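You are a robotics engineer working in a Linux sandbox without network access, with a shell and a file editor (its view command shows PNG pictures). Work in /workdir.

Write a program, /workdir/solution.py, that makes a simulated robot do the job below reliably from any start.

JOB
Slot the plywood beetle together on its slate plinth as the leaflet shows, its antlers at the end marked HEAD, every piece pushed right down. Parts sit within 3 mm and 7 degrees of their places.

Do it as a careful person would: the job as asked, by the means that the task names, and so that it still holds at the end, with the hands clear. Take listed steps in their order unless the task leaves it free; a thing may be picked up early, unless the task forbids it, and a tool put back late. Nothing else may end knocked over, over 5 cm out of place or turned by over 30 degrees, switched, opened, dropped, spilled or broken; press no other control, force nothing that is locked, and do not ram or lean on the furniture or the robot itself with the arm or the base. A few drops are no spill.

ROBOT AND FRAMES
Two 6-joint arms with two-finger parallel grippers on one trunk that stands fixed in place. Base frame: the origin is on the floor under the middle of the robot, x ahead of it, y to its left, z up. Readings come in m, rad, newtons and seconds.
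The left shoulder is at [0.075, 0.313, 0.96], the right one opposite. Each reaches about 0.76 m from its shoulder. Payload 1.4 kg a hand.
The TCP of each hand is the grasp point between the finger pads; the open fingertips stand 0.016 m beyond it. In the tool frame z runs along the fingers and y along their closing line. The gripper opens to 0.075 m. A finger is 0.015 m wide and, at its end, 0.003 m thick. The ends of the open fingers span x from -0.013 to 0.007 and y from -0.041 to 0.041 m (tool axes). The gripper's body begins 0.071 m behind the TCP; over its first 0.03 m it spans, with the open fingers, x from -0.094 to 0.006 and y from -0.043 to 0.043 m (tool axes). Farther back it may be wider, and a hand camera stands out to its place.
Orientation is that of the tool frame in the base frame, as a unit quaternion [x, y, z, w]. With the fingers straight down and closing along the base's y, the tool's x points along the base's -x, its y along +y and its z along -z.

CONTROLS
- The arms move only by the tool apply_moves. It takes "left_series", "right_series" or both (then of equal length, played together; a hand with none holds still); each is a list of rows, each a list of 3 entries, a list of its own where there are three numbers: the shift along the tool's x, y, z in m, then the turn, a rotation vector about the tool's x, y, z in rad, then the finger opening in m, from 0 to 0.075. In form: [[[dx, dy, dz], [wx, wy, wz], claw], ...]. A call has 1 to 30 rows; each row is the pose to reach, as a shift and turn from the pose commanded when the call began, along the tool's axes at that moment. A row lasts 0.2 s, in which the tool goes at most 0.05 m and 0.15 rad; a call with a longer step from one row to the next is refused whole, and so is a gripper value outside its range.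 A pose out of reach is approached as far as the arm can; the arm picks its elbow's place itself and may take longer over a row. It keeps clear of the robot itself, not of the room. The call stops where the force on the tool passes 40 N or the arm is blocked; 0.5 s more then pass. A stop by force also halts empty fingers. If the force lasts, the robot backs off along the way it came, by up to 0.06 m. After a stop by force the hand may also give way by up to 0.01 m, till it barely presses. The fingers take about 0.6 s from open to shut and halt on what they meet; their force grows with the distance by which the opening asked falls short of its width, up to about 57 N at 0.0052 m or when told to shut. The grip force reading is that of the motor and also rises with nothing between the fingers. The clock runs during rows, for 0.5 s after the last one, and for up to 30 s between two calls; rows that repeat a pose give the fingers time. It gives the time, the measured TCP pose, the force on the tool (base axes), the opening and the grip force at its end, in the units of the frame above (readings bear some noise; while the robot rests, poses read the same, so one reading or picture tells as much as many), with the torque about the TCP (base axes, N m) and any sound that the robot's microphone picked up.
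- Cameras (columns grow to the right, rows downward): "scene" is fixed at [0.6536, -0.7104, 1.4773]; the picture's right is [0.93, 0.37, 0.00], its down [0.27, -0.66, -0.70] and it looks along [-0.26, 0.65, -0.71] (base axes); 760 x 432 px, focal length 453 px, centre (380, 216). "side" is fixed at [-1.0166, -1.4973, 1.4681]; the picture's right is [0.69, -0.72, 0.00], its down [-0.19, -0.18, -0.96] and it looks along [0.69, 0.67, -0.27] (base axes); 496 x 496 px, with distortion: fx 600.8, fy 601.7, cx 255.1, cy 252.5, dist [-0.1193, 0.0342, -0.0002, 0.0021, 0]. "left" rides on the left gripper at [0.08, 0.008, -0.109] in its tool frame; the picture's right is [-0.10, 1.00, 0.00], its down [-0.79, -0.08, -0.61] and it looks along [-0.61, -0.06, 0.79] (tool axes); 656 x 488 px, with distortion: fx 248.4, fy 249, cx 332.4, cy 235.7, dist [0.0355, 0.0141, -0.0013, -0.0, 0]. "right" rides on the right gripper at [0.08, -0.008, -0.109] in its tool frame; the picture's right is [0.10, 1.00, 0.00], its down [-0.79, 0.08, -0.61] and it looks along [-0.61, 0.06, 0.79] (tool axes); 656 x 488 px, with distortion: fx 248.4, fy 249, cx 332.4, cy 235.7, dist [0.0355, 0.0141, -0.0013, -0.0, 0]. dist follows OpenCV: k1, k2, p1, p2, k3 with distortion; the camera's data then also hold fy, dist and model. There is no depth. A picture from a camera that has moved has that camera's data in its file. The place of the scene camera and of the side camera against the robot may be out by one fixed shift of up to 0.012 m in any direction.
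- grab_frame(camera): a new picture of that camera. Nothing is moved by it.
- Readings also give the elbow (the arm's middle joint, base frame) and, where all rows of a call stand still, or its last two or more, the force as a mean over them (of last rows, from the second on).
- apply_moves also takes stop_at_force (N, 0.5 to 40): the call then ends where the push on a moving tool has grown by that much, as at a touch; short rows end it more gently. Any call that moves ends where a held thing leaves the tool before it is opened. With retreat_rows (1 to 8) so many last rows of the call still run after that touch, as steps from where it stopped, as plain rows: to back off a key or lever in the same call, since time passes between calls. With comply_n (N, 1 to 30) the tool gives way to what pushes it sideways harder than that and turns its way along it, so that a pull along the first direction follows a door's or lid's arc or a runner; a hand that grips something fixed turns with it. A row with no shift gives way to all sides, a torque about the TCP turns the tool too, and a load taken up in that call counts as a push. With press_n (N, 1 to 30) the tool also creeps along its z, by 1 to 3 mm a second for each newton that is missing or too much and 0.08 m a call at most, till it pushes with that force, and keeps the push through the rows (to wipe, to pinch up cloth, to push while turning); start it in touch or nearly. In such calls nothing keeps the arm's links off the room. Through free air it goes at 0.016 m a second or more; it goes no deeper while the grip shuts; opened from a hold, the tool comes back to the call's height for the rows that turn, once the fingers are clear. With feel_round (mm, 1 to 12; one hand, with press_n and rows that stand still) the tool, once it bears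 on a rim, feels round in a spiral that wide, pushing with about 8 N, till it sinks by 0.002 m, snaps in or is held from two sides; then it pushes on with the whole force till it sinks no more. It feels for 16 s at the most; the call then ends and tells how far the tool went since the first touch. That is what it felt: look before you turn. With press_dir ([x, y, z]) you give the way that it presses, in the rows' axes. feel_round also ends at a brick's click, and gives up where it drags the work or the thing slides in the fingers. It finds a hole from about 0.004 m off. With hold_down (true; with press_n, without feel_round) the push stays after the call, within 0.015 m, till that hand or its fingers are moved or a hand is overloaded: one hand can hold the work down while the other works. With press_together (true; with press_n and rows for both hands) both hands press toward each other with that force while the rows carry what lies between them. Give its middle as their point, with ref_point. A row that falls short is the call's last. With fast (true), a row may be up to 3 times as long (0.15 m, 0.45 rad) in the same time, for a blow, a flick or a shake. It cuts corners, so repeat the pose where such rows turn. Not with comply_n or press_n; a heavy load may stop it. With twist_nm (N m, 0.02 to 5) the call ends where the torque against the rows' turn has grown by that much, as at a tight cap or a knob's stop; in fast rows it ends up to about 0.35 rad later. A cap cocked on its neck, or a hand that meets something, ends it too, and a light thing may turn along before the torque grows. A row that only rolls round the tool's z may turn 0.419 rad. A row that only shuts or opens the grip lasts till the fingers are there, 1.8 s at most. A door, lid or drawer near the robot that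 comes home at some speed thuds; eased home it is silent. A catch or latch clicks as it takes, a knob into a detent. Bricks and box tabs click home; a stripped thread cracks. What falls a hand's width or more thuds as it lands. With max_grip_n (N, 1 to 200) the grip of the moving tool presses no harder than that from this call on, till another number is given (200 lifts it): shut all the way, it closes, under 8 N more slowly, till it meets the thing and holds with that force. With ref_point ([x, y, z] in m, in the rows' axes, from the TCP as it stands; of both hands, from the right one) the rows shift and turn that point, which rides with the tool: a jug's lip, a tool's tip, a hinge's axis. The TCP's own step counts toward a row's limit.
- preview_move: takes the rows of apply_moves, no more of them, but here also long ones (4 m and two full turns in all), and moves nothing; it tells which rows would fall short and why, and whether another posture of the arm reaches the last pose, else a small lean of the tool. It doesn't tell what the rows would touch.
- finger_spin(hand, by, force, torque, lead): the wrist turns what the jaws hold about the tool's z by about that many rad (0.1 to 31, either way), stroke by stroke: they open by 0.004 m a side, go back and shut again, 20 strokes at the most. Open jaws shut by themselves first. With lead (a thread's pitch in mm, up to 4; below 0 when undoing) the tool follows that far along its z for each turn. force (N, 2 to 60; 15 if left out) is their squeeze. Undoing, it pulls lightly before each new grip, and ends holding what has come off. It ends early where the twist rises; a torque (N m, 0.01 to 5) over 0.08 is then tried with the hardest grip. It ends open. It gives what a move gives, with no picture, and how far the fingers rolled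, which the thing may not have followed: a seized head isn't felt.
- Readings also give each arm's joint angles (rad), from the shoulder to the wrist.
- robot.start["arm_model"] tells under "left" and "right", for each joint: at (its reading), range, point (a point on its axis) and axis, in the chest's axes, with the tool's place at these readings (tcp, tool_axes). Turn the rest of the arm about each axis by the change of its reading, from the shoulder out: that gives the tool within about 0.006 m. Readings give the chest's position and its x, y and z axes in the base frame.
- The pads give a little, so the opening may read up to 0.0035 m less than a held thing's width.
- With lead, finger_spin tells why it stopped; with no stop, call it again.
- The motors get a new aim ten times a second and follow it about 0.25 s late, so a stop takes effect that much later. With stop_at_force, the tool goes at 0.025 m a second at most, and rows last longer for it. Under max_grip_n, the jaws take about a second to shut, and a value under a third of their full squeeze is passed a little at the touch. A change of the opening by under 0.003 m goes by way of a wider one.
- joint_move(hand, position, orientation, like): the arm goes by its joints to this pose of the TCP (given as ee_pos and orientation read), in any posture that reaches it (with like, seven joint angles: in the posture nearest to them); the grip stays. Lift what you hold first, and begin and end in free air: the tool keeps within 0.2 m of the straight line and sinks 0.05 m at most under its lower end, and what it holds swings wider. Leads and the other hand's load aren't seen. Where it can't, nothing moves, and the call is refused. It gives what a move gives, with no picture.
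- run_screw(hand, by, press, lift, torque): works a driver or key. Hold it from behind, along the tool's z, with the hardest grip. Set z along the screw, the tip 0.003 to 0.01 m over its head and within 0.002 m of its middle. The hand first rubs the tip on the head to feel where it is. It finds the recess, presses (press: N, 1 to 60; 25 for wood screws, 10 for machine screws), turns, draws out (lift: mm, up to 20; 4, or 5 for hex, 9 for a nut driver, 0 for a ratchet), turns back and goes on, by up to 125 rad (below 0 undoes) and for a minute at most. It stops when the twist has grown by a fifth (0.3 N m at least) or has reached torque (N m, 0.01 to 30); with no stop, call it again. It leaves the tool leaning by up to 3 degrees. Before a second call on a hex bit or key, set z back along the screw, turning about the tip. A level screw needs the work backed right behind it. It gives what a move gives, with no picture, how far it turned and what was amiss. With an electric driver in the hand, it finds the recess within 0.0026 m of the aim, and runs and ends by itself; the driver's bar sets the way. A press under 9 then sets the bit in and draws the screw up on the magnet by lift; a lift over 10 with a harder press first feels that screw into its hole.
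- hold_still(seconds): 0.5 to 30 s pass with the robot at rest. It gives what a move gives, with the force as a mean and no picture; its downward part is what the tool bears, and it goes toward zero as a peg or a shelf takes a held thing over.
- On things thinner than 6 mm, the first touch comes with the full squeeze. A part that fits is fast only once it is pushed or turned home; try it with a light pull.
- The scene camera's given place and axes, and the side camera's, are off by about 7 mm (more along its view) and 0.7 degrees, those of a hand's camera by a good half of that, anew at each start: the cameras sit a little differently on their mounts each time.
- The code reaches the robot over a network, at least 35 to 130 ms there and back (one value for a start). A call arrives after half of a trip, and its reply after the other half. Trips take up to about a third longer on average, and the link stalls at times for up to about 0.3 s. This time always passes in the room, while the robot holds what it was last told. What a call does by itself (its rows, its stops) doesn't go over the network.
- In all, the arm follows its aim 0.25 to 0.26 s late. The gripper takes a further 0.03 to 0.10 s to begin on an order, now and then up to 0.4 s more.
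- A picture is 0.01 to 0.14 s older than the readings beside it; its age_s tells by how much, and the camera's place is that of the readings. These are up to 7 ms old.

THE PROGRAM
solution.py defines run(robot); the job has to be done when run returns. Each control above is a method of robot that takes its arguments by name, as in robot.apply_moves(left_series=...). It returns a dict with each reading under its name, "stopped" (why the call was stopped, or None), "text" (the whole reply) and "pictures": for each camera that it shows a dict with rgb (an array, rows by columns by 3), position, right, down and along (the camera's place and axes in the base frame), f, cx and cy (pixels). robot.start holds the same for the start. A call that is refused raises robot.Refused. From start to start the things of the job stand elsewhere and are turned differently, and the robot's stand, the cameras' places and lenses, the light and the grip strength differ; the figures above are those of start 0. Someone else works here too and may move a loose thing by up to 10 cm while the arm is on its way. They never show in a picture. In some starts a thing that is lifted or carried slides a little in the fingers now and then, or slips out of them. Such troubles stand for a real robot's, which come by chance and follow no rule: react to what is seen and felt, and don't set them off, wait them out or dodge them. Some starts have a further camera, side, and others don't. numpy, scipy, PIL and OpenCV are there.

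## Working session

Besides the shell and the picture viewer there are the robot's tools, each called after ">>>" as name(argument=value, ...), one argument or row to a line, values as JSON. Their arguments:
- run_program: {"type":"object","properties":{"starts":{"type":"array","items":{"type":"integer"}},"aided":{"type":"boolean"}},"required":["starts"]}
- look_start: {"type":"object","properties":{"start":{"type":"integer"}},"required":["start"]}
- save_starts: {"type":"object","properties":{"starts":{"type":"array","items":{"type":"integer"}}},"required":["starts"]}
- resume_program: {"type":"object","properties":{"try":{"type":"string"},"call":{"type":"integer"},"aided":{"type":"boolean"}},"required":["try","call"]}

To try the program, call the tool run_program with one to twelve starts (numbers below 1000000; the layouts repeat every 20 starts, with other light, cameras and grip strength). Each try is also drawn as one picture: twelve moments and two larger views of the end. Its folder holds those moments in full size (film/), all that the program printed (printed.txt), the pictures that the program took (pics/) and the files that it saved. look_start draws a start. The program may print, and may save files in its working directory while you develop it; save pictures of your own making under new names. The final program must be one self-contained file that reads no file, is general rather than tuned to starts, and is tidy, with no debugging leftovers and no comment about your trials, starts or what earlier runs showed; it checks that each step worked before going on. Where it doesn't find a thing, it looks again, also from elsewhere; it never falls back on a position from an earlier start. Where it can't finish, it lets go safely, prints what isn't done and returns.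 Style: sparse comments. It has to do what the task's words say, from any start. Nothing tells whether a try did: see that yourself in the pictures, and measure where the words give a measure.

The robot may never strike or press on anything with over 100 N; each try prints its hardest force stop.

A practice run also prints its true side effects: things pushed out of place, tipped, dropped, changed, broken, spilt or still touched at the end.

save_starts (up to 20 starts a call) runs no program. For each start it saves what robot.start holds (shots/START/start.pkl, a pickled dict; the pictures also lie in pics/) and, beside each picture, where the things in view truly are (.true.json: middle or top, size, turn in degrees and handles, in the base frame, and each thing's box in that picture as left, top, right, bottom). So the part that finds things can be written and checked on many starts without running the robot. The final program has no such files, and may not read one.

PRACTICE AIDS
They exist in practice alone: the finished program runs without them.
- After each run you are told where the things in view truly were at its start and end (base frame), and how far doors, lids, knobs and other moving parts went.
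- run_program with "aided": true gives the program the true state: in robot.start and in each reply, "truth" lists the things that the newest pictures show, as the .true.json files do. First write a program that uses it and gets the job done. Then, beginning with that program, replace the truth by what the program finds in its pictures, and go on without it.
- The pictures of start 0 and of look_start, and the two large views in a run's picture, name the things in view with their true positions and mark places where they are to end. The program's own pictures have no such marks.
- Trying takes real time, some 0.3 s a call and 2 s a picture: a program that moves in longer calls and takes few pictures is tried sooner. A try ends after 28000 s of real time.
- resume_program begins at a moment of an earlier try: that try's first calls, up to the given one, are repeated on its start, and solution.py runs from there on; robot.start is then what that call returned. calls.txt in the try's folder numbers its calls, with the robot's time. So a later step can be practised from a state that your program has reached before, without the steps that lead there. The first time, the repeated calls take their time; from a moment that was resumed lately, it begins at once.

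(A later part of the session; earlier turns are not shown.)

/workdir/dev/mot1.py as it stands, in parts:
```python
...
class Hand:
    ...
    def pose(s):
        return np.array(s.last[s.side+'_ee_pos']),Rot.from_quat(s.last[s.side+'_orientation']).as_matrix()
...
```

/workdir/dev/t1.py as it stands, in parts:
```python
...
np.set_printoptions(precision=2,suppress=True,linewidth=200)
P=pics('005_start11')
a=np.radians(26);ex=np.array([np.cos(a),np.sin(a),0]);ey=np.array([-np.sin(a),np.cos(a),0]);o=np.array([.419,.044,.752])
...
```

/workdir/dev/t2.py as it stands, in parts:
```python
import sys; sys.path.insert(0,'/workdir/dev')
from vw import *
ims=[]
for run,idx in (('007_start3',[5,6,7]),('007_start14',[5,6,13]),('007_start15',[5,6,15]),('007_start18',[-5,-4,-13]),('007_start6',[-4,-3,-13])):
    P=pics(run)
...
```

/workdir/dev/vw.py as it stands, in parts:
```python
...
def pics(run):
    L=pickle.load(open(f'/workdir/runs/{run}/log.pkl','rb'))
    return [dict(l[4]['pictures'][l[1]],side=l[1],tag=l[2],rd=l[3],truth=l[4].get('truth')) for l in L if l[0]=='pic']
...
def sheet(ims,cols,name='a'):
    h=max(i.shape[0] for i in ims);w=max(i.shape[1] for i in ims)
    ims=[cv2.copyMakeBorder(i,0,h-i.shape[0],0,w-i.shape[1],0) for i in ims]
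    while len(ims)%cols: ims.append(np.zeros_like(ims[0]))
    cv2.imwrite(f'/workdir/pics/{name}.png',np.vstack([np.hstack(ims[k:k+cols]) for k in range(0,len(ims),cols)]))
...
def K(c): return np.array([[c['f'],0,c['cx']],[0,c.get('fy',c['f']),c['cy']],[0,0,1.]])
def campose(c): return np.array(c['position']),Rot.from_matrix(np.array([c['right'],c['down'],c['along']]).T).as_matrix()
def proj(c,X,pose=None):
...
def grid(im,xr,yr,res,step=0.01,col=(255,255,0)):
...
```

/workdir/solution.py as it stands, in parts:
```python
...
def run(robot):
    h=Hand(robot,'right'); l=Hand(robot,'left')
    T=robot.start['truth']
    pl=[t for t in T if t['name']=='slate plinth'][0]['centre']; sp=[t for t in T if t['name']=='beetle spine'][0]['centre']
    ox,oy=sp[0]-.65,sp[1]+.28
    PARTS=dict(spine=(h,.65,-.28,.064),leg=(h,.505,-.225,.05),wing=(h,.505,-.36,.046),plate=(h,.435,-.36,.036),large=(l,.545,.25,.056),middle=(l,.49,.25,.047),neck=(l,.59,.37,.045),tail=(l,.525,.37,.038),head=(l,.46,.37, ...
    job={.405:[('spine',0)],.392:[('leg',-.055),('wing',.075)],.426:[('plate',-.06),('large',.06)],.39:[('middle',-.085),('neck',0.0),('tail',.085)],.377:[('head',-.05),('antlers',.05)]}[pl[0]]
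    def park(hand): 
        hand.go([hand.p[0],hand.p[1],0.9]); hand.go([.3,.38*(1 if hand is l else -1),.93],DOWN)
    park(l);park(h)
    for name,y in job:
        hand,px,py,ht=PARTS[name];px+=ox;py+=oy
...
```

View /workdir/pics/a.png

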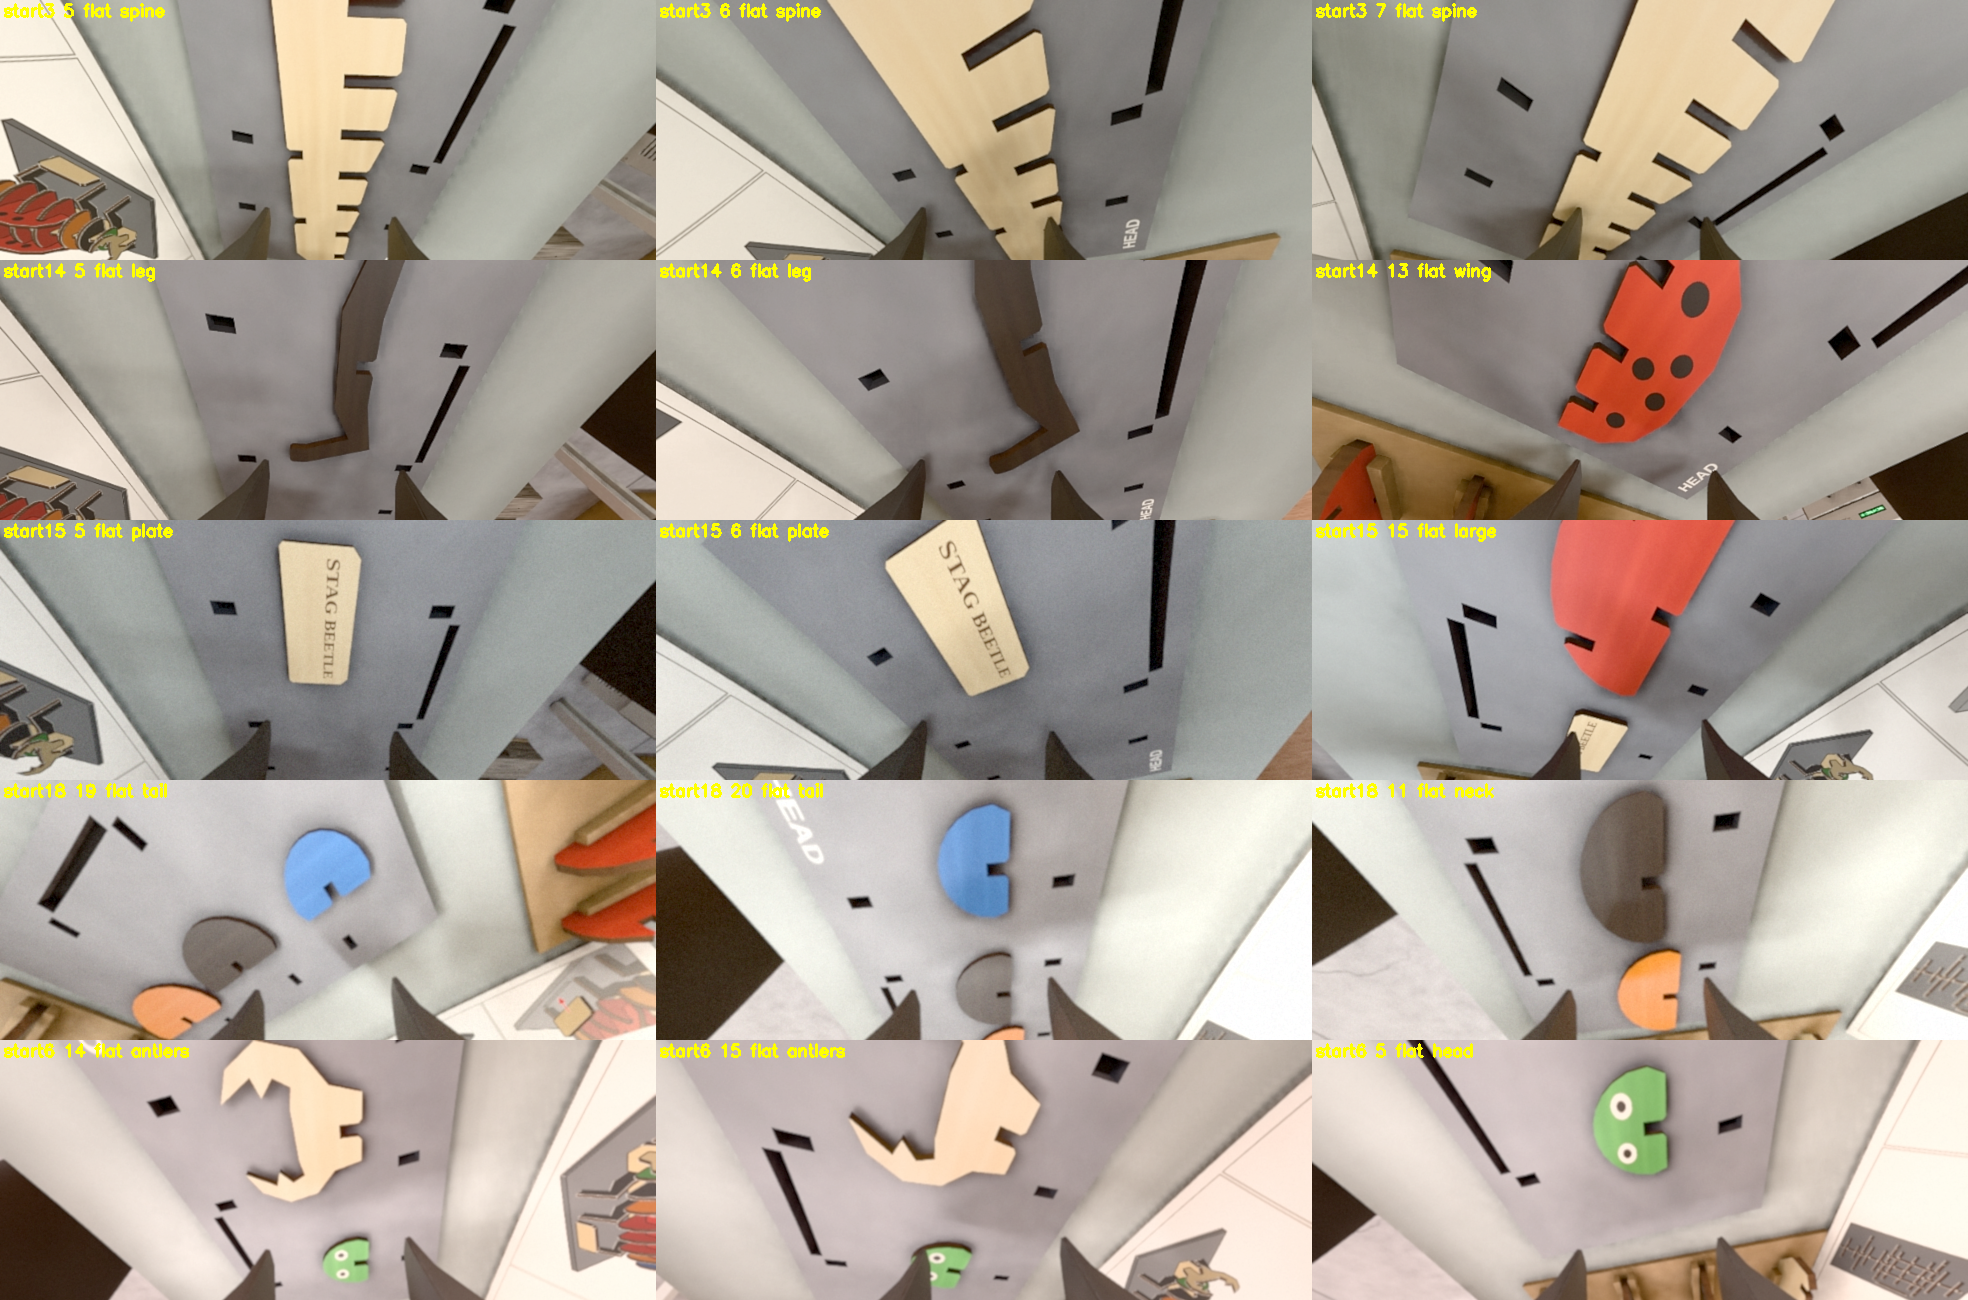

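```bash
cd /workdir; mkdir -p src; cat > src/a_base.py <<'EOF'
import cv2
import numpy as np
from scipy.spatial.transform import Rotation

DEG = np.pi / 180
MM = 1e-3
X, Y, Z = np.eye(3)


def turn(vector):
    return cv2.Rodrigues(np.asarray(vector, float))[0]


def rotvec(R):
    return Rotation.from_matrix(R).as_rotvec()


def frame(R=None, p=(0, 0, 0)):
    T = np.eye(4)
    if R is not None:
        T[:3, :3] = R
    T[:3, 3] = p
    return T


def inv(T):
    return frame(T[:3, :3].T, -T[:3, :3].T @ T[:3, 3])


def carry(T, points):
    return np.asarray(points) @ T[:3, :3].T + T[:3, 3]


def twist(v):
    return frame(turn(v[3:]), v[:3])


def untwist(T):
    return np.r_[T[:3, 3], rotvec(T[:3, :3])]


def shifted(T, d):
    return frame(T[:3, :3], T[:3, 3] + d)
EOF
cat > src/b_solid.py <<'EOF'
class Solid:
    """Flat faces with a colour each, and the edges between them."""

    def __init__(self):
        self.faces, self.normal, self.colour, self.edges = [], [], [], []

    def face(self, corners, normal, colour):
        self.faces.append(np.asarray(corners, float))
        self.normal.append(normal)
        self.colour.append(colour)
        return len(self.faces) - 1

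    def prism(self, outline, axis, lo, hi, colour, rim=None):
        outline = np.asarray(outline, float)
        nxt = np.roll(outline, -1, 0)
        sense = np.sign((outline[:, 0] * nxt[:, 1] - outline[:, 1] * nxt[:, 0]).sum())
        a, b = (np.insert(outline, axis, h, 1) * MM for h in (lo, hi))
        first = self.face(a, -np.eye(3)[axis], colour)
        self.face(b, np.eye(3)[axis], colour)
        n = len(outline)
        for i in range(n):
            j = (i + 1) % n
            d = sense * (outline[j] - outline[i])
            normal = np.insert([d[1], -d[0]], axis, 0) / np.hypot(*d)
            side = self.face([a[i], a[j], b[j], b[i]], normal, rim or colour)
            self.edges += [(a[i], a[j], side, first), (b[i], b[j], side, first + 1),
                           (a[j], b[j], side, first + 2 + j)]
        return self

    def box(self, xs, ys, zs, colour, side=None):
        return self.prism(rectangle(xs, ys), 2, *zs, colour, side)

    def patch(self, outline, axis, at, sign, colour):
        corners = np.insert(np.asarray(outline, float), axis, at + 0.02 * sign, 1) * MM
        k = self.face(corners, sign * np.eye(3)[axis], colour)
        self.edges += [(a, b, k, k) for a, b in zip(corners, np.roll(corners, -1, 0))]
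        return self

    def done(self):
        self.normal = np.array(self.normal, float)
        self.colour = np.array(self.colour, float)
        self.anchor = np.array([f[0] for f in self.faces])
        self.corners = np.vstack(self.faces)
        self.first = np.cumsum([0] + [len(f) for f in self.faces])
        self.a, self.b, self.f0, self.f1 = (np.array(c) for c in zip(*self.edges))
        return self


def rectangle(xs, ys):
    return [(xs[0], ys[0]), (xs[1], ys[0]), (xs[1], ys[1]), (xs[0], ys[1])]


class Body:
    def __init__(self, name, solid, pose):
        self.name, self.solid, self.pose = name, solid, pose
EOF
cat > src/c_view.py <<'EOF'
NEAR = 0.015


class View:
    """A picture with its camera; all geometry is done in an ideal pinhole image."""

    def __init__(self, picture):
        self.picture = picture
        self.rgb = cv2.GaussianBlur(picture["rgb"].astype(np.float32), (0, 0), 0.5)
        self.h, self.w = self.rgb.shape[:2]
        self.dist = np.array(picture.get("dist", np.zeros(5)), float)
        self.f = picture["f"] * (1 + 2.5 * max(self.dist[0], 0))
        self.c = np.array([picture["cx"], picture["cy"]])
        axes = np.array([picture[k] for k in ("right", "down", "along")]).T
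        self.told = frame(Rotation.from_matrix(axes).as_matrix(), picture["position"])
        self.pose = self.told

    def project(self, points):
        return self.f * points[..., :2] / points[..., 2:] + self.c

    def pixel(self, uv):
        x, y = np.moveaxis((uv - self.c) / self.f, -1, 0)
        k1, k2, p1, p2, k3 = self.dist
        r = x * x + y * y
        s = 1 + r * (k1 + r * (k2 + r * k3))
        u = self.picture["f"] * (x * s + 2 * p1 * x * y + p2 * (r + 2 * x * x))
        v = self.picture.get("fy", self.picture["f"]) * (y * s + p1 * (r + 2 * y * y) + 2 * p2 * x * y)
        return np.stack([u, v], -1) + self.c

    def inside(self, uv, margin=2):
        px = self.pixel(uv)
        near = (np.abs(uv - self.c) < (self.w * 0.7, self.h * 0.7)).all(-1)
        return near & (px > margin).all(-1) & (px < (self.w - 1 - margin, self.h - 1 - margin)).all(-1)

    def sample(self, uv):
        px = self.pixel(uv).astype(np.float32)
        return cv2.remap(self.rgb, px, None, cv2.INTER_CUBIC, borderMode=cv2.BORDER_REPLICATE)

    def render(self, bodies):
        """Face number and inverse depth of every pixel, and the colour of every face."""
        ids = np.zeros((self.h, self.w), np.int32)
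        near = np.zeros((self.h, self.w), np.float32)
        xs = ((np.arange(self.w) - self.c[0]) / self.f).astype(np.float32)
        ys = ((np.arange(self.h) - self.c[1]) / self.f).astype(np.float32)
        colours, starts = [np.full((1, 3), np.nan)], [1]
        to_camera = inv(self.pose)
        for body in bodies:
            s, T = body.solid, to_camera @ body.pose
            normal = s.normal @ T[:3, :3].T
            offset = (normal * carry(T, s.anchor)).sum(1)
            corners = carry(T, s.corners)
            for k in np.flatnonzero(offset < -1e-6):
                poly = clip_near(corners[s.first[k]:s.first[k + 1]])
                if poly is None:
                    continue
                uv = self.project(poly)
                u0, v0 = np.maximum(uv.min(0), 0).astype(int)
                u1, v1 = np.minimum(uv.max(0) + 2, (self.w, self.h)).astype(int)
                if u1 <= u0 or v1 <= v0:
                    continue
                mask = np.zeros((v1 - v0, u1 - u0), np.uint8)
                cv2.fillPoly(mask, [np.round((uv - (u0, v0)) * 16).astype(np.int32)], 1, shift=4)
                n = (normal[k] / offset[k]).astype(np.float32)
                w = n[0] * xs[u0:u1] + (n[1] * ys[v0:v1, None] + n[2])
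                w = np.clip(w, 1 / poly[:, 2].max(), 1 / poly[:, 2].min())
                hit = (mask > 0) & (w > near[v0:v1, u0:u1])
                near[v0:v1, u0:u1][hit] = w[hit]
                ids[v0:v1, u0:u1][hit] = starts[-1] + k
            colours.append(s.colour * (0.78 + 0.22 * s.normal @ body.pose[2, :3])[:, None])
            starts.append(starts[-1] + len(s.faces))
        return ids, near, np.vstack(colours), starts

    def edge_points(self, bodies, wanted, step=4.0):
        """Points on the visible edges of the wanted bodies, with the colour step expected there."""
        ids, near, colours, starts = self.render(bodies)
        tone = np.log(colours + 12)
        rows = []
        for index, body in enumerate(bodies):
            if body not in wanted:
                continue
            s, T = body.solid, inv(self.pose) @ body.pose
            front = ((s.normal @ T[:3, :3].T) * carry(T, s.anchor)).sum(1) < 0
            a, b = carry(T, s.a), carry(T, s.b)
            size = np.linalg.norm(b - a, axis=1) * self.f / np.maximum((a[:, 2] + b[:, 2]) / 2, 0.06)
            count = np.where((front[s.f0] | front[s.f1]) & (size > 2.5), np.clip(size // step, 1, 120), 0).astype(int)
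            e = np.repeat(np.arange(len(count)), count)
            t = (np.arange(len(e)) - np.repeat(np.cumsum(count) - count, count) + 0.75) / (count[e] + 0.5)
            P = a[e] + t[:, None] * (b - a)[e]
            keep = P[:, 2] > 2 * NEAR
            e, t, P = e[keep], t[keep], P[keep]
            uv = self.project(P)
            d = (b - a)[e]
            along = d[:, :2] - P[:, :2] * d[:, 2:] / P[:, 2:]
            length = np.linalg.norm(along, axis=1) + 1e-12
            normal = along[:, ::-1] * (1, -1) / length[:, None]
            keep = self.inside(uv, 4) & (uv > 3).all(1) & (uv < (self.w - 4, self.h - 4)).all(1)
            keep &= length * self.f / P[:, 2] > 2.5
            e, t, P, uv, normal = e[keep], t[keep], P[keep], uv[keep], normal[keep]
            side, own, clear = [], False, True
            for sign in (-1.6, 1.6):
                u, v = np.round(uv + sign * normal).astype(int).T
                k = ids[v, u]
                mine = (k == starts[index] + s.f0[e]) | (k == starts[index] + s.f1[e])
                same = (k >= starts[index]) & (k < starts[index + 1])
                slack = np.where(same, 0.008, 0.003)
                own, clear = own | mine, clear & (mine | (near[v, u] * (P[:, 2] - slack) < 1))
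                side.append(k)
            jump = tone[side[1]] - tone[side[0]]
            keep = own & clear & (side[0] != side[1]) & ~(np.linalg.norm(jump, axis=1) < 0.16)
            local = s.a[e] + t[:, None] * (s.b - s.a)[e]
            rows.append([c[keep] for c in (np.full(len(e), index), local, uv, normal, jump, e, t)])
        return [np.concatenate(c) for c in zip(*rows)]

    def candidates(self, uv, normal, jump, reach, scale=1.0):
        """Up to five picture edges along each normal: their offsets and how well they match."""
        n = int(reach / scale) + 3
        s = np.arange(-n, n + 1) * scale
        line = uv[:, None] + s[:, None] * normal[:, None]
        across = normal[:, None, ::-1] * (1.2, -1.2)
        profile = sum(self.sample(line + k * across) for k in (-1, 0, 1)).clip(0) / 3
        tone = np.log(profile + 12)
        slope = tone[:, 2:] - tone[:, :-2]
        slope -= 0.4 * slope.mean(2, keepdims=True)
        known = np.isfinite(jump[:, 0])
        want = np.nan_to_num(jump - 0.4 * jump.mean(1, keepdims=True))
        strength = np.linalg.norm(want, axis=1)
        size = np.linalg.norm(slope, axis=2) + 1e-6
        agree = np.einsum("nsc,nc->ns", slope, want) / size / (strength[:, None] + 1e-6)
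        agree = np.where(known[:, None], agree.clip(0) ** 2, 0.4)
        score = size * agree * self.inside(line[:, 1:-1])
        peak = np.zeros_like(score)
        peak[:, 2:-2] = score[:, 2:-2] * (score[:, 2:-2] >= score[:, 1:-3]) * (score[:, 2:-2] > score[:, 3:-1])
        k = np.argsort(-peak, 1)[:, :5]
        row = np.arange(len(k))[:, None]
        value = peak[row, k]
        k = k.clip(2, score.shape[1] - 3)
        rise = profile[:, 2:] - profile[:, :-2]
        g = np.stack([(rise[row, k + j] * rise[row, k]).sum(-1) for j in range(-2, 3)], -1)
        top = 1 + g[..., 1:4].argmax(-1)[..., None]
        lo, mid, hi = (np.take_along_axis(g, top + j, -1)[..., 0] for j in (-1, 0, 1))
        fine = (0.5 * (hi - lo) / np.maximum(2 * mid - lo - hi, 1e-6)).clip(-1, 1)
        offset = (k + top[..., 0] - 2 + fine + 1 - n) * scale
        level = 0.05 + 0.2 * np.where(known, strength, 0.4)[:, None]
        return offset, value ** 2 / (value ** 2 + level ** 2)


def clip_near(poly):
    ahead = poly[:, 2] > NEAR
    if ahead.all() or not ahead.any():
        return poly if ahead.all() else None
    out = []
    for a, b in zip(poly, np.roll(poly, -1, 0)):
        if a[2] > NEAR:
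            out.append(a)
        if (a[2] > NEAR) != (b[2] > NEAR):
            out.append(a + (b - a) * (NEAR - a[2]) / (b[2] - a[2]))
    return np.array(out)
EOF
cat > dev/eng.py <<'EOF'
import glob as _g
for _f in sorted(_g.glob('/workdir/src/[a-c]_*.py')): exec(compile(open(_f).read(),_f,'exec'))
import pickle,json,time
from vw import pics,g,sheet,lab,grid
np.set_printoptions(precision=2,suppress=True,linewidth=200)
def solve(resid,x0,W,offset,q,sig,iters=6,eps=1e-5):
    """generic dev solver: resid(x)->offset along normals; EM with candidates"""
    x=x0.copy(); r0=resid(x)
    J=np.stack([(resid(x+eps*np.eye(len(x))[i])-r0)/eps for i in range(len(x))],1)
    dx=np.zeros(len(x))
    for s in sig:
        for _ in range(iters):
            d=offset-(r0+J@dx)[:,None]
            w=q*np.exp(-0.5*(d/s)**2); w=w/(w.sum(1,keepdims=True)+0.1)
            ws=w.sum(1)/max(s*.6,0.4)**2; m=(w*d).sum(1)/max(s*.6,0.4)**2
            dx+=np.linalg.solve(J.T@(J*ws[:,None])+W,J.T@m-W@(x+dx))
    return x+dx,w,d
def fitcam(v,bodies,wanted,sched=((24,2,(12,8,5)),(10,1,(5,3,2)),(5,1,(2,1,.7)),(3,1,(1,.6))),sd=(.02,.1),held=()):
    base=v.pose; x=np.zeros(6); W=np.diag([1/sd[0]**2]*3+[1/sd[1]**2]*3)
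    for reach,sc,sig in sched:
        v.pose=base@twist(x)
        for b,rel in held: b.pose=v.pose@rel
        idx,loc,uv,n,jump,e,t=v.edge_points(bodies,wanted)
        Pw=np.zeros_like(loc)
        for i in set(idx): Pw[idx==i]=carry(bodies[i].pose,loc[idx==i])
        off,q=v.candidates(uv,n,jump,reach,sc)
        x,w,d=solve(lambda x:((v.project(carry(inv(base@twist(x)),Pw))-uv)*n).sum(1),x,W,off,q,sig)
    v.pose=base@twist(x)
    return len(uv),w.sum(1).mean(),np.sqrt((w*d*d).sum()/w.sum())
def overlay(v,bodies,wanted=None,z=2,crop=None,p=.7):
    u,vv=np.meshgrid(np.arange(v.w*z)/z,np.arange(v.h*z)/z)
    U=np.stack([u,vv],-1)
    if crop: U=U[crop[1]*z:crop[3]*z,crop[0]*z:crop[2]*z]
    im=np.ascontiguousarray(g(v.sample(U).clip(0,255)[:,:,::-1],p))
    idx,loc,uv,n,jump,e,t=v.edge_points(bodies,wanted or bodies,3)
    if crop: uv=uv-crop[:2]
    for a in uv: cv2.circle(im,tuple(np.round(a*z*16).astype(int)),10,(0,255,0),-1,cv2.LINE_AA,4)
    return im
def rectv(v,T,xr,yr,res,p=.7):
    xs=np.arange(xr[0],xr[1],res);ys=np.arange(yr[1],yr[0],-res)
    P=np.zeros((len(ys),len(xs),3));P[...,0]=xs[None];P[...,1]=ys[:,None]
    uv=v.project(carry(inv(v.pose)@T,P))
    return g((v.sample(uv).clip(0,255)*v.inside(uv)[...,None])[:,:,::-1],p)
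EOF
cat > dev/t3.py <<'EOF'
import sys; sys.path.insert(0,'/workdir/dev')
from eng import *
SLATE=(125,122,128);HOLE=(15,15,18);TABLE=(160,165,155)
def plinth(h=(67.5,13.5,67.5,61,3.3,6.3,27,34,71,3.3)):
    s=Solid().box((-130,130),(-85,85),(-12,0),SLATE,(90,88,92))
    for x in (-h[0],-h[1],h[2]):
        for y in (-h[3],h[3]): s.patch(rectangle((x-h[4],x+h[4]),(y-h[5],y+h[5])),2,0,1,HOLE)
    s.patch(rectangle((h[6]-h[7],h[6]+h[7]),(-h[8]-h[9],-h[8]+h[9])),2,0,1,HOLE)
    return s.done()
table=Body('table',Solid().box((0,1200),(-1000,1000),(700,740),TABLE).done(),np.eye(4))
def coarse(v,bodies,wanted):
    base=v.pose;best=None
    for a in (0,-3,3,-6,6):
      for b in (0,-3,3,-6,6):
        if abs(a)+abs(b)>9: continue
        v.pose=base@twist([0,0,0,a*DEG,b*DEG,0])
        r=fitcam(v,bodies,wanted,sched=((20,2,(10,6,4)),(8,1,(3,2,1))),sd=(.01,.05))
        if best is None or r[1]*r[0]**.5>best[0]: best=(r[1]*r[0]**.5,v.pose)
        if r[1]>.7 and r[0]>100: break
      else: continue
      break
    v.pose=best[1]
    return fitcam(v,bodies,wanted,sched=((5,1,(2,1,.7)),(3,1,(1,.6))))
if __name__=='__main__':
  V=[]
  for run,st in (('005_start11',11),('007_start3',3),('007_start14',14),('007_start15',15),('007_start18',18),('007_start6',6)):
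    t=[t for t in json.load(open(f'shots/{st}/pics/000_scene.true.json'))['things'] if t['name']=='slate plinth'][0]
    pl=Body('p',plinth(),frame(turn(Z*t['yaw']*DEG),[*t['centre'][:2],.752]))
    for i,c in enumerate(pics(run)):
        if c['tag'].startswith('flat') or st==11 and i in(0,1,2,3,32,33):
            v=View(c);t0=time.time()
            r=coarse(v,[table,pl],[pl])
            d=v.pose@inv(v.told);tcp=np.array(c['rd'][c['side']+'_ee_pos'])
            print(run,i,c['side'],np.array(r),(carry(d,tcp)-tcp)*1000,rotvec(d[:3,:3])/DEG,round(time.time()-t0,2))
            V.append((run,i,c['tag'],v.pose,pl.pose,r))
  pickle.dump(V,open('dev/flatposes.pkl','wb'))
EOF
python3 dev/t3.py
```

```text
005_start11 0 right [224.     0.67   0.47] [-0.06  6.58  7.56] [ 4.31 -5.38 -3.29] 0.29
005_start11 1 right [375.     0.55   0.54] [-2.78 -1.77  0.17] [ 1.58 -0.88 -3.48] 0.8
005_start11 2 right [567.     0.7    0.53] [-2.92 -0.57  2.53] [-0.66 -1.68 -3.02] 0.08
005_start11 3 right [452.     0.77   0.46] [-7.85  0.24  5.9 ] [ 1.31 -1.73 -3.14] 0.07
005_start11 32 left [291.     0.61   0.49] [ 3.84 -4.28 -3.51] [-2.94 -1.4  -2.86] 0.06
005_start11 33 left [300.     0.64   0.33] [ 3.88 -6.69  1.35] [-1.3  -1.7  -2.62] 0.81
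007_start3 4 right [255.     0.56   0.31] [-7.59 -8.03  0.18] [-2.69  0.21 -3.49] 0.77
007_start3 5 right [308.     0.49   0.48] [  0.72 -17.22  -2.16] [-3.18  0.71 -4.3 ] 0.96
007_start3 6 right [309.     0.64   0.26] [ -5.49 -13.4   -1.08] [-2.95  0.72 -3.59] 0.77
007_start3 7 right [359.     0.61   0.43] [  5.46 -18.9   -1.95] [-3.84  0.34 -4.32] 0.95
007_start3 8 right [244.     0.57   0.37] [-2.67 -5.72 -3.5 ] [-0.7   1.   -1.83] 0.68
007_start14 4 right [303.     0.51   0.27] [ 0.58 -5.02 -5.16] [ 0.97  2.51 -0.95] 0.62
007_start14 5 right [344.     0.54   0.39] [ 0.08 -3.33 -8.39] [ 0.18  3.02 -1.45] 0.6
007_start14 6 right [366.     0.64   0.48] [-0.63 -2.8  -5.88] [ 0.25  2.02 -0.6 ] 0.64
007_start14 7 right [383.     0.54   0.44] [ 0.68 -4.43 -6.9 ] [-0.17  3.77 -1.61] 0.62
007_start14 8 right [238.     0.45   0.61] [  6.83   0.4  -17.22] [ 3.76  2.27 -0.78] 0.52
007_start14 13 right [242.     0.7    0.21] [ 1.89 -9.72 -7.74] [-0.35  2.24 -1.98] 0.27
007_start15 4 right [309.     0.5    0.54] [-6.12 -2.49  2.08] [ 0.98  0.35 -1.03] 0.6
007_start15 5 right [334.     0.57   0.53] [-1.29 -5.52 -0.71] [ 1.    1.48 -1.6 ] 0.67
007_start15 6 right [342.     0.7    0.47] [-5.6  -4.31  2.18] [ 0.91  0.24 -0.93] 0.07
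007_start15 7 right [383.     0.55   0.54] [ 2.64 -6.15  0.94] [ 0.19  2.62 -1.23] 0.88
007_start15 8 right [217.     0.62   0.37] [-10.79   1.39   5.46] [-0.29 -0.38 -2.52] 0.48
007_start15 13 left [316.     0.45   0.65] [-6.09 -9.86  1.36] [-2.65 -6.03  2.3 ] 0.61
007_start15 14 left [328.     0.46   0.49] [  0.04 -12.31   0.32] [-1.43 -2.91  2.01] 0.6
007_start15 15 left [350.     0.51   0.47] [ -3.7  -11.01   5.68] [-1.93 -4.81  1.73] 0.59
007_start15 16 left [343.     0.53   0.5 ] [ -1.18 -11.45   2.44] [-2.48 -3.64  2.7 ] 0.67
007_start15 17 left [230.     0.64   0.32] [-1.82 -8.04  5.24] [-2.3  -3.98  1.63] 0.55
007_start18 4 left [245.     0.6    0.38] [ 2.49  8.68 -5.41] [ 4.11 -4.15 -5.66] 0.58
007_start18 5 left [196.     0.48   0.51] [ 1.27  3.79 -1.83] [ 0.02 -2.34 -5.59] 0.78
007_start18 10 left [237.     0.32   0.61] [ 1.07 -0.18 -3.99] [ 1.82 -4.02 -2.04] 0.68
007_start18 11 left [319.     0.38   0.66] [ 11.32 -10.47  -8.64] [ 4.53  1.21 -3.45] 0.93
007_start18 12 left [304.     0.41   0.56] [ 6.12 -7.95 -6.57] [ 4.25 -0.81 -3.7 ] 0.73
007_start18 13 left [311.     0.5    0.51] [ 4.32 -9.19 -3.58] [ 0.57 -2.78 -2.  ] 0.89
007_start18 14 left [240.     0.51   0.5 ] [ 6.92 -1.37 -7.2 ] [ 4.37 -6.13 -0.4 ] 0.58
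007_start18 19 left [330.     0.43   0.71] [ 1.15 -9.54 -5.99] [ 4.69 -3.59 -3.14] 0.7
007_start18 20 left [321.     0.32   0.61] [  0.27 -11.75  -4.77] [ 4.25 -5.53 -1.92] 0.46
007_start18 21 left [381.     0.39   0.64] [ 6.32 -8.61 -0.73] [ 3.69 -2.17 -3.21] 0.72
007_start18 22 left [396.     0.49   0.62] [  4.84 -11.75  -2.3 ] [ 1.87 -2.08 -3.36] 0.53
007_start18 23 left [222.     0.6    0.52] [ 8.37 -2.83 -3.62] [ 3.25 -1.42 -2.47] 0.53
007_start6 4 left [256.     0.48   0.1 ] [-22.01   0.74 -28.22] [ 1.32 -1.87 -3.36] 0.51
007_start6 5 left [247.     0.53   0.51] [ 2.03 -9.47 -7.31] [ 0.71 -1.89 -5.5 ] 0.43
007_start6 6 left [217.     0.43   0.43] [ -1.61  -8.6  -16.65] [12.96 -9.44  3.98] 0.35
007_start6 7 left [287.     0.65   0.46] [-16.3   -9.46 -23.05] [ 2.14  2.76 -8.8 ] 0.35
007_start6 8 left [214.     0.52   0.46] [ 4.01 -6.12 -2.58] [ 0.86 -3.26 -6.49] 0.32
007_start6 13 left [311.     0.37   0.66] [ 2.08 -9.34 -5.64] [ 0.98 -3.53 -5.48] 0.41
007_start6 14 left [323.     0.44   0.61] [  1.13 -12.11  -6.19] [ 0.2  -2.63 -5.22] 0.47
007_start6 15 left [368.     0.54   0.4 ] [  2.68 -11.02  -1.59] [ 1.09 -3.41 -5.24] 0.55
007_start6 16 left [381.     0.4    0.42] [-0.47  8.04 -4.5 ] [-0.33 -1.63 -5.38] 0.47
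007_start6 17 left [227.     0.51   0.38] [ 4.96 -6.91 -1.83] [ 2.09 -2.66 -5.18] 0.4
```

```bash
cd /workdir; cat > dev/ba.py <<'EOF'
from eng import *
import scipy.linalg
def bundle(views,make,x0,sdx,sched,camsd=(.02,.1),verbose=True,bias=False):
    """make(x,k)->(bodies,wanted) for view k; refines x and every view's pose"""
    x=np.array(x0,float);x00=x.copy();n=len(x);sdx=np.broadcast_to(sdx,n).astype(float)
    for reach,sig in sched:
        data=[]
        eps=sdx*1e-3
        cache={}
        def mk(j,k):
            key=(j,getattr(views[k],'grp',0))
            if key not in cache: cache[key]=make(x+(eps[j]*np.eye(n)[j] if j>=0 else 0),key[1])
            return cache[key]
        for k,v in enumerate(views):
            bodies,wanted=mk(-1,k)
            idx,loc,uv,nn,jump,e,t=v.edge_points(bodies,wanted)
            off,q=v.candidates(uv,nn,jump,reach,1 if reach<12 else 2)
            def pts(bs):
                P=np.zeros_like(loc)
                for i in set(idx):
                    m=idx==i;s=bs[i].solid
                    P[m]=carry(bs[i].pose,s.a[e[m]]+t[m,None]*(s.b-s.a)[e[m]])
                return P
            res=lambda P,T:((v.project(carry(inv(T),P))-uv)*nn).sum(1)
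            P=pts(bodies)
            Jx=np.stack([res(pts(mk(j,k)[0]),v.pose)/eps[j] for j in range(n)],1) if n else np.zeros((len(P),0))
            Jc=np.stack([res(P,v.pose@twist(1e-6*np.eye(6)[j]))/1e-6 for j in range(6)],1)
            Jb=np.sign(np.nan_to_num(jump.sum(1)))[:,None]*np.minimum(1,np.abs(np.nan_to_num(jump.mean(1))))[:,None]*(1 if bias else 0)
            data.append((Jx,np.c_[Jc,Jb],off,q))
        dx=np.zeros(n);dc=np.zeros((len(views),7));Wc=np.diag([1/camsd[0]**2]*3+[1/camsd[1]**2]*3+[4])
        for s in sig:
          for it in range(5):
            H=np.diag(1/sdx**2);b=-(x+dx-x00)/sdx**2;back=[];st=[]
            for k,(Jx,Jc,off,q) in enumerate(data):
                d=off-(Jx@dx+Jc@dc[k])[:,None]
                w=q*np.exp(-.5*(d/s)**2);w/=w.sum(1,keepdims=True)+.1
                ws=w.sum(1)/max(.6*s,.4)**2;m=(w*d).sum(1)/max(.6*s,.4)**2
                cur=np.r_[untwist(inv(views[k].told)@views[k].pose),0]+dc[k]
                C=np.linalg.inv(Jc.T@(Jc*ws[:,None])+Wc);B=Jx.T@(Jc*ws[:,None]);bc=Jc.T@m-Wc@cur
                H+=Jx.T@(Jx*ws[:,None])-B@C@B.T;b+=Jx.T@m-B@C@bc;back.append((C,B,bc))
                st.append((len(q),w.sum(1).mean(),np.sqrt((w*d*d).sum()/w.sum())))
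            step=np.linalg.solve(H,b) if n else dx;dx+=step
            for k,(C,B,bc) in enumerate(back): dc[k]+=C@(bc-B.T@step)
        x+=dx
        for k,v in enumerate(views): v.pose=v.pose@twist(dc[k,:6]);v.stat=st[k]+(dc[k,6],)
        if verbose: print('reach',reach,np.mean(st,0),'bias',dc[:,6].mean().round(2))
    return x,np.sqrt(np.diag(np.linalg.inv(H))) if n else None
FINE=((6,(3,2,1)),(4,(1.5,1,.7)),(3,(1,.6)),(3,(.8,.6)))
EOF
cat > dev/t4.py <<'EOF'
import sys; sys.path.insert(0,'/workdir/dev')
from ba import *
from t3 import plinth,table
V=pickle.load(open('dev/flatposes.pkl','rb'))
PP={r:pics(r) for r in set(v[0] for v in V)}
views=[];poses={}
for run,i,tag,pose,pl,r in V:
    if run in('005_start11','007_start3','007_start14','007_start15') and r[1]>.5:
        v=View(PP[run][i]);v.pose=pose;v.grp=run;poses[run]=pl;views.append(v)
def make(x,grp):
    b=Body('p',plinth(x),poses[grp]);return [table,b],[b]
x,sd=bundle(views,make,(67.5,13.5,67.5,61,3.3,6.3,27,34,71,3.3),2,FINE,bias=True)
print(x,sd)
for v in views: print(v.grp,np.array(v.stat))
sheet([overlay(v,*make(x,v.grp),crop=(0,0,656,270)) for v in (views[2],views[8])],1)
EOF
python3 dev/t4.py
```

```text
reach 6 [327.48   0.7    0.51] bias -0.47
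reach 4 [332.43   0.68   0.38] bias -0.47
reach 3 [332.52   0.67   0.33] bias -0.46
reach 3 [331.39   0.66   0.33] bias -0.46
[70.18 14.57 69.1  60.96  3.45  6.65 27.28 35.54 70.96  3.45] [0.03 0.03 0.03 0.01 0.02 0.02 0.04 0.03 0.01 0.01]
005_start11 [224.     0.69   0.45  -0.3 ]
005_start11 [374.     0.6    0.42  -0.24]
005_start11 [570.     0.78   0.45  -0.62]
005_start11 [466.     0.8    0.36  -0.45]
005_start11 [290.     0.64   0.52  -0.52]
005_start11 [313.     0.72   0.25  -0.67]
007_start3 [257.     0.65   0.32  -0.43]
007_start3 [315.     0.71   0.2   -0.43]
007_start3 [363.     0.72   0.32  -0.5 ]
007_start3 [240.     0.54   0.45  -0.35]
007_start14 [307.     0.57   0.22  -0.34]
007_start14 [349.     0.57   0.35  -0.42]
007_start14 [373.     0.74   0.16  -0.33]
007_start14 [389.     0.62   0.31  -0.34]
007_start14 [243.     0.78   0.22  -0.48]
007_start15 [315.     0.59   0.38  -0.52]
007_start15 [334.     0.61   0.42  -0.66]
007_start15 [370.     0.76   0.27  -0.59]
007_start15 [391.     0.67   0.3   -0.55]
007_start15 [224.     0.65   0.31  -0.4 ]
007_start15 [358.     0.58   0.25  -0.52]
007_start15 [347.     0.61   0.26  -0.5 ]
007_start15 [210.     0.7    0.36  -0.5 ]
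```

View /workdir/pics/a.png

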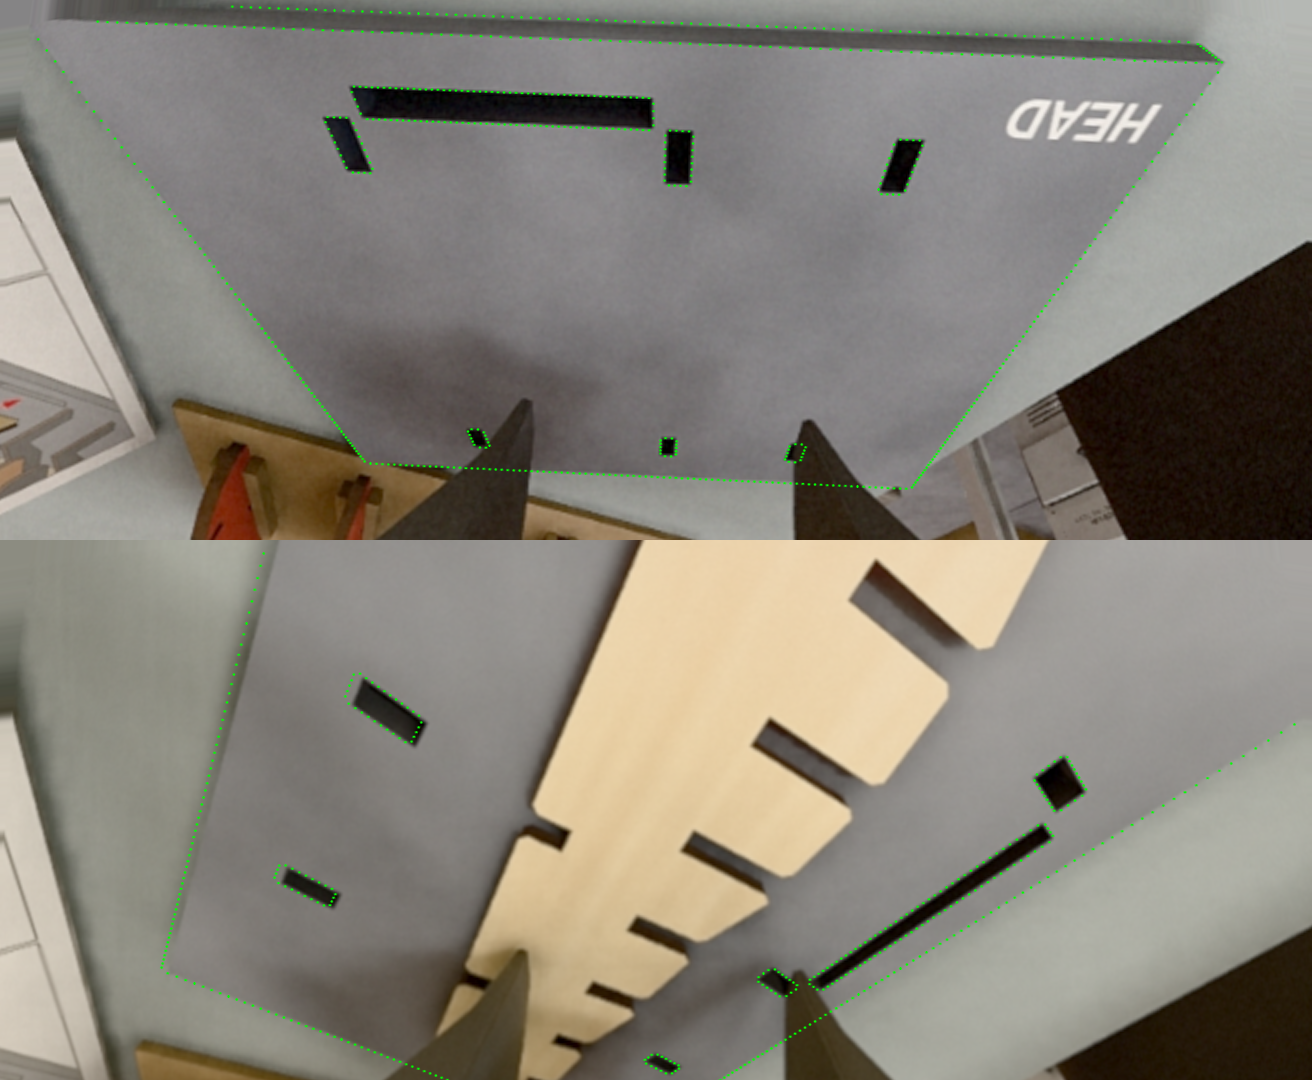

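```bash
cd /workdir; python3 - <<'EOF'
s=open('src/c_view.py').read()
s=s.replace('''self.rgb = cv2.GaussianBlur(picture["rgb"].astype(np.float32), (0, 0), 0.5)
        self.h, self.w = self.rgb.shape[:2]''','''self.light = cv2.GaussianBlur((picture["rgb"].astype(np.float32) / 255) ** GAMMA, (0, 0), 0.5)
        self.h, self.w = self.light.shape[:2]''')
s=s.replace('NEAR = 0.015\n','NEAR = 0.015\nGAMMA = 2.2\n')
s=s.replace('cv2.remap(self.rgb, px, None, cv2.INTER_CUBIC, borderMode=cv2.BORDER_REPLICATE)','cv2.remap(self.light, px, None, cv2.INTER_CUBIC, borderMode=cv2.BORDER_REPLICATE).clip(0)')
s=s.replace('''for k in (-1, 0, 1)).clip(0) / 3
        tone = np.log(profile + 12)''','''for k in (-1, 0, 1)) / 3
        tone = np.log(255 * profile ** (1 / GAMMA) + 12)''')
s=s.replace('''        g = np.stack([(rise[row, k + j] * rise[row, k]).sum(-1) for j in range(-2, 3)], -1)
        top = 1 + g[..., 1:4].argmax(-1)[..., None]''','''        g = np.stack([(rise[row, k + j] * rise[row, k]).sum(-1) for j in range(-3, 4)], -1)
        top = 1 + g[..., 1:6].argmax(-1)[..., None]''')
s=s.replace("k = k.clip(2, score.shape[1] - 3)","k = k.clip(3, score.shape[1] - 4)").replace("top[..., 0] - 2 + fine","top[..., 0] - 3 + fine")
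s=s.replace("peak[:, 2:-2] = score[:, 2:-2] * (score[:, 2:-2] >= score[:, 1:-3]) * (score[:, 2:-2] > score[:, 3:-1])","peak[:, 3:-3] = score[:, 3:-3] * (score[:, 3:-3] >= score[:, 2:-4]) * (score[:, 3:-3] > score[:, 4:-2])")
s=s.replace("n = int(reach / scale) + 3","n = int(reach / scale) + 5")
s=s.replace("level = 0.05 + 0.2 * np.where","level = 0.10 + 0.15 * np.where")
open('src/c_view.py','w').write(s)
s=open('dev/eng.py').read()
s=s.replace("v.sample(U).clip(0,255)","(255*v.sample(U)**(1/GAMMA)).clip(0,255)").replace("v.sample(uv).clip(0,255)","(255*v.sample(uv)**(1/GAMMA)).clip(0,255)")
s=s.replace("w=w/(w.sum(1,keepdims=True)+0.1)","w=w/(w.sum(1,keepdims=True)+0.3)")
open('dev/eng.py','w').write(s)
s=open('dev/ba.py').read()
s=s.replace("w/=w.sum(1,keepdims=True)+.1","w/=w.sum(1,keepdims=True)+.3")
open('dev/ba.py','w').write(s)
s=open('dev/t3.py').read()
s=s.replace("h=(67.5,13.5,67.5,61,3.3,6.3,27,34,71,3.3)","h=(70,14,70,61,3.4,6.5,28,35.5,71,3.4)").replace("r[1]>.7 and","r[1]>.55 and")
open('dev/t3.py','w').write(s)
s=open('dev/t4.py').read()
s=s.replace("(67.5,13.5,67.5,61,3.3,6.3,27,34,71,3.3)","(70,14,70,61,3.4,6.5,28,35.5,71,3.4)").replace("r[1]>.5","r[1]>.3")
open('dev/t4.py','w').write(s)
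EOF
python3 dev/t3.py >/dev/null; python3 dev/t4.py
```

```text
reach 6 [325.     0.49   0.4 ] bias -0.24
reach 4 [327.41   0.47   0.31] bias -0.13
reach 3 [328.89   0.47   0.26] bias -0.1
reach 3 [328.59   0.47   0.26] bias -0.12
[69.78 13.89 69.75 61.03  3.49  6.67 27.89 35.5  71.04  3.48] [0.04 0.04 0.04 0.02 0.02 0.02 0.04 0.03 0.01 0.01]
005_start11 [227.     0.48   0.33  -0.12]
005_start11 [379.     0.42   0.26  -0.09]
005_start11 [571.     0.61   0.4   -0.46]
005_start11 [460.     0.64   0.34  -0.31]
005_start11 [276.     0.46   0.36  -0.11]
005_start11 [314.     0.52   0.2   -0.06]
007_start3 [258.     0.47   0.2   -0.06]
007_start3 [331.     0.37   0.38  -0.11]
007_start3 [312.     0.54   0.15  -0.09]
007_start3 [363.     0.52   0.35  -0.14]
007_start3 [240.     0.38   0.3   -0.19]
007_start14 [309.     0.41   0.19  -0.1 ]
007_start14 [345.     0.42   0.27  -0.14]
007_start14 [373.     0.56   0.14  -0.09]
007_start14 [389.     0.46   0.23  -0.06]
007_start14 [232.     0.43   0.21  -0.03]
007_start14 [246.     0.57   0.18  -0.13]
007_start15 [315.     0.4    0.26  -0.05]
007_start15 [335.     0.42   0.33  -0.15]
007_start15 [371.     0.56   0.25  -0.09]
007_start15 [394.     0.48   0.25  -0.04]
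007_start15 [242.     0.45   0.25  -0.  ]
007_start15 [320.     0.31   0.3   -0.33]
007_start15 [333.     0.37   0.2   -0.08]
007_start15 [358.     0.44   0.17  -0.11]
007_start15 [346.     0.44   0.15  -0.06]
007_start15 [233.     0.49   0.31  -0.06]
```

```bash
cd /workdir; cat > dev/t5.py <<'EOF'
import sys; sys.path.insert(0,'/workdir/dev')
from ba import *
from t3 import plinth,table
V=pickle.load(open('dev/flatposes.pkl','rb'))
PP={r:pics(r) for r in set(v[0] for v in V)}
FL={'spine':('007_start3',.404,.004,-90,(4,6,8)),'leg':('007_start14',.391,-.053,-90,(4,6,8)),'wing':('007_start14',.396,.063,-93,(13,)),'large':('007_start15',.418,.065,-89,(13,15,17)),
'plate':('007_start15',.428,-.055,-90,(4,6,8)),'neck':('007_start18',.396,0,-94,(10,14)),'middle':('007_start18',.4,-.083,-96,(4,5)),'tail':('007_start18',.404,.09,-96,(19,23)),'antlers':('007_start6',.374,.113,-96,(13,17)),'head':('007_start6',.386,.012,-95,(5,8))}
HT=dict(spine=64,leg=57,wing=46,large=56,plate=34,neck=45,middle=47,tail=38,antlers=69,head=38)
def flatT(n):
    run,x,y,yaw,_=FL[n]
    return frame(turn(Z*(yaw+180)*DEG),[x,y,.758])@frame(None,[0,-HT[n]/2000,0])
def getv(run,i):
    v=View(PP[run][i]);v.pose=[a[3] for a in V if a[0]==run and a[1]==i][0];v.grp=run;return v
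if __name__=='__main__':
    def im(n,i,xr,yr,res): return lab(grid(rectv(getv(FL[n][0],i),flatT(n),xr,yr,res),xr,yr,res),n+str(i))
    sheet([im('spine',i,(-.135,.135),(-.008,.07),.00015) for i in (4,8)]+[np.hstack([im('leg',8,(-.075,.075),(-.008,.07),.00015),im('wing',13,(-.06,.06),(-.008,.07),.00015)])],1)
    sheet([im(n,i,(-.058,.058),(-.006,.074),.00016) for n,i in (('large',17),('plate',8),('neck',14),('middle',4),('tail',23),('antlers',17),('head',8),('wing',7))],2,'b')
EOF
python3 dev/t5.py
```

```text
(no output)
```

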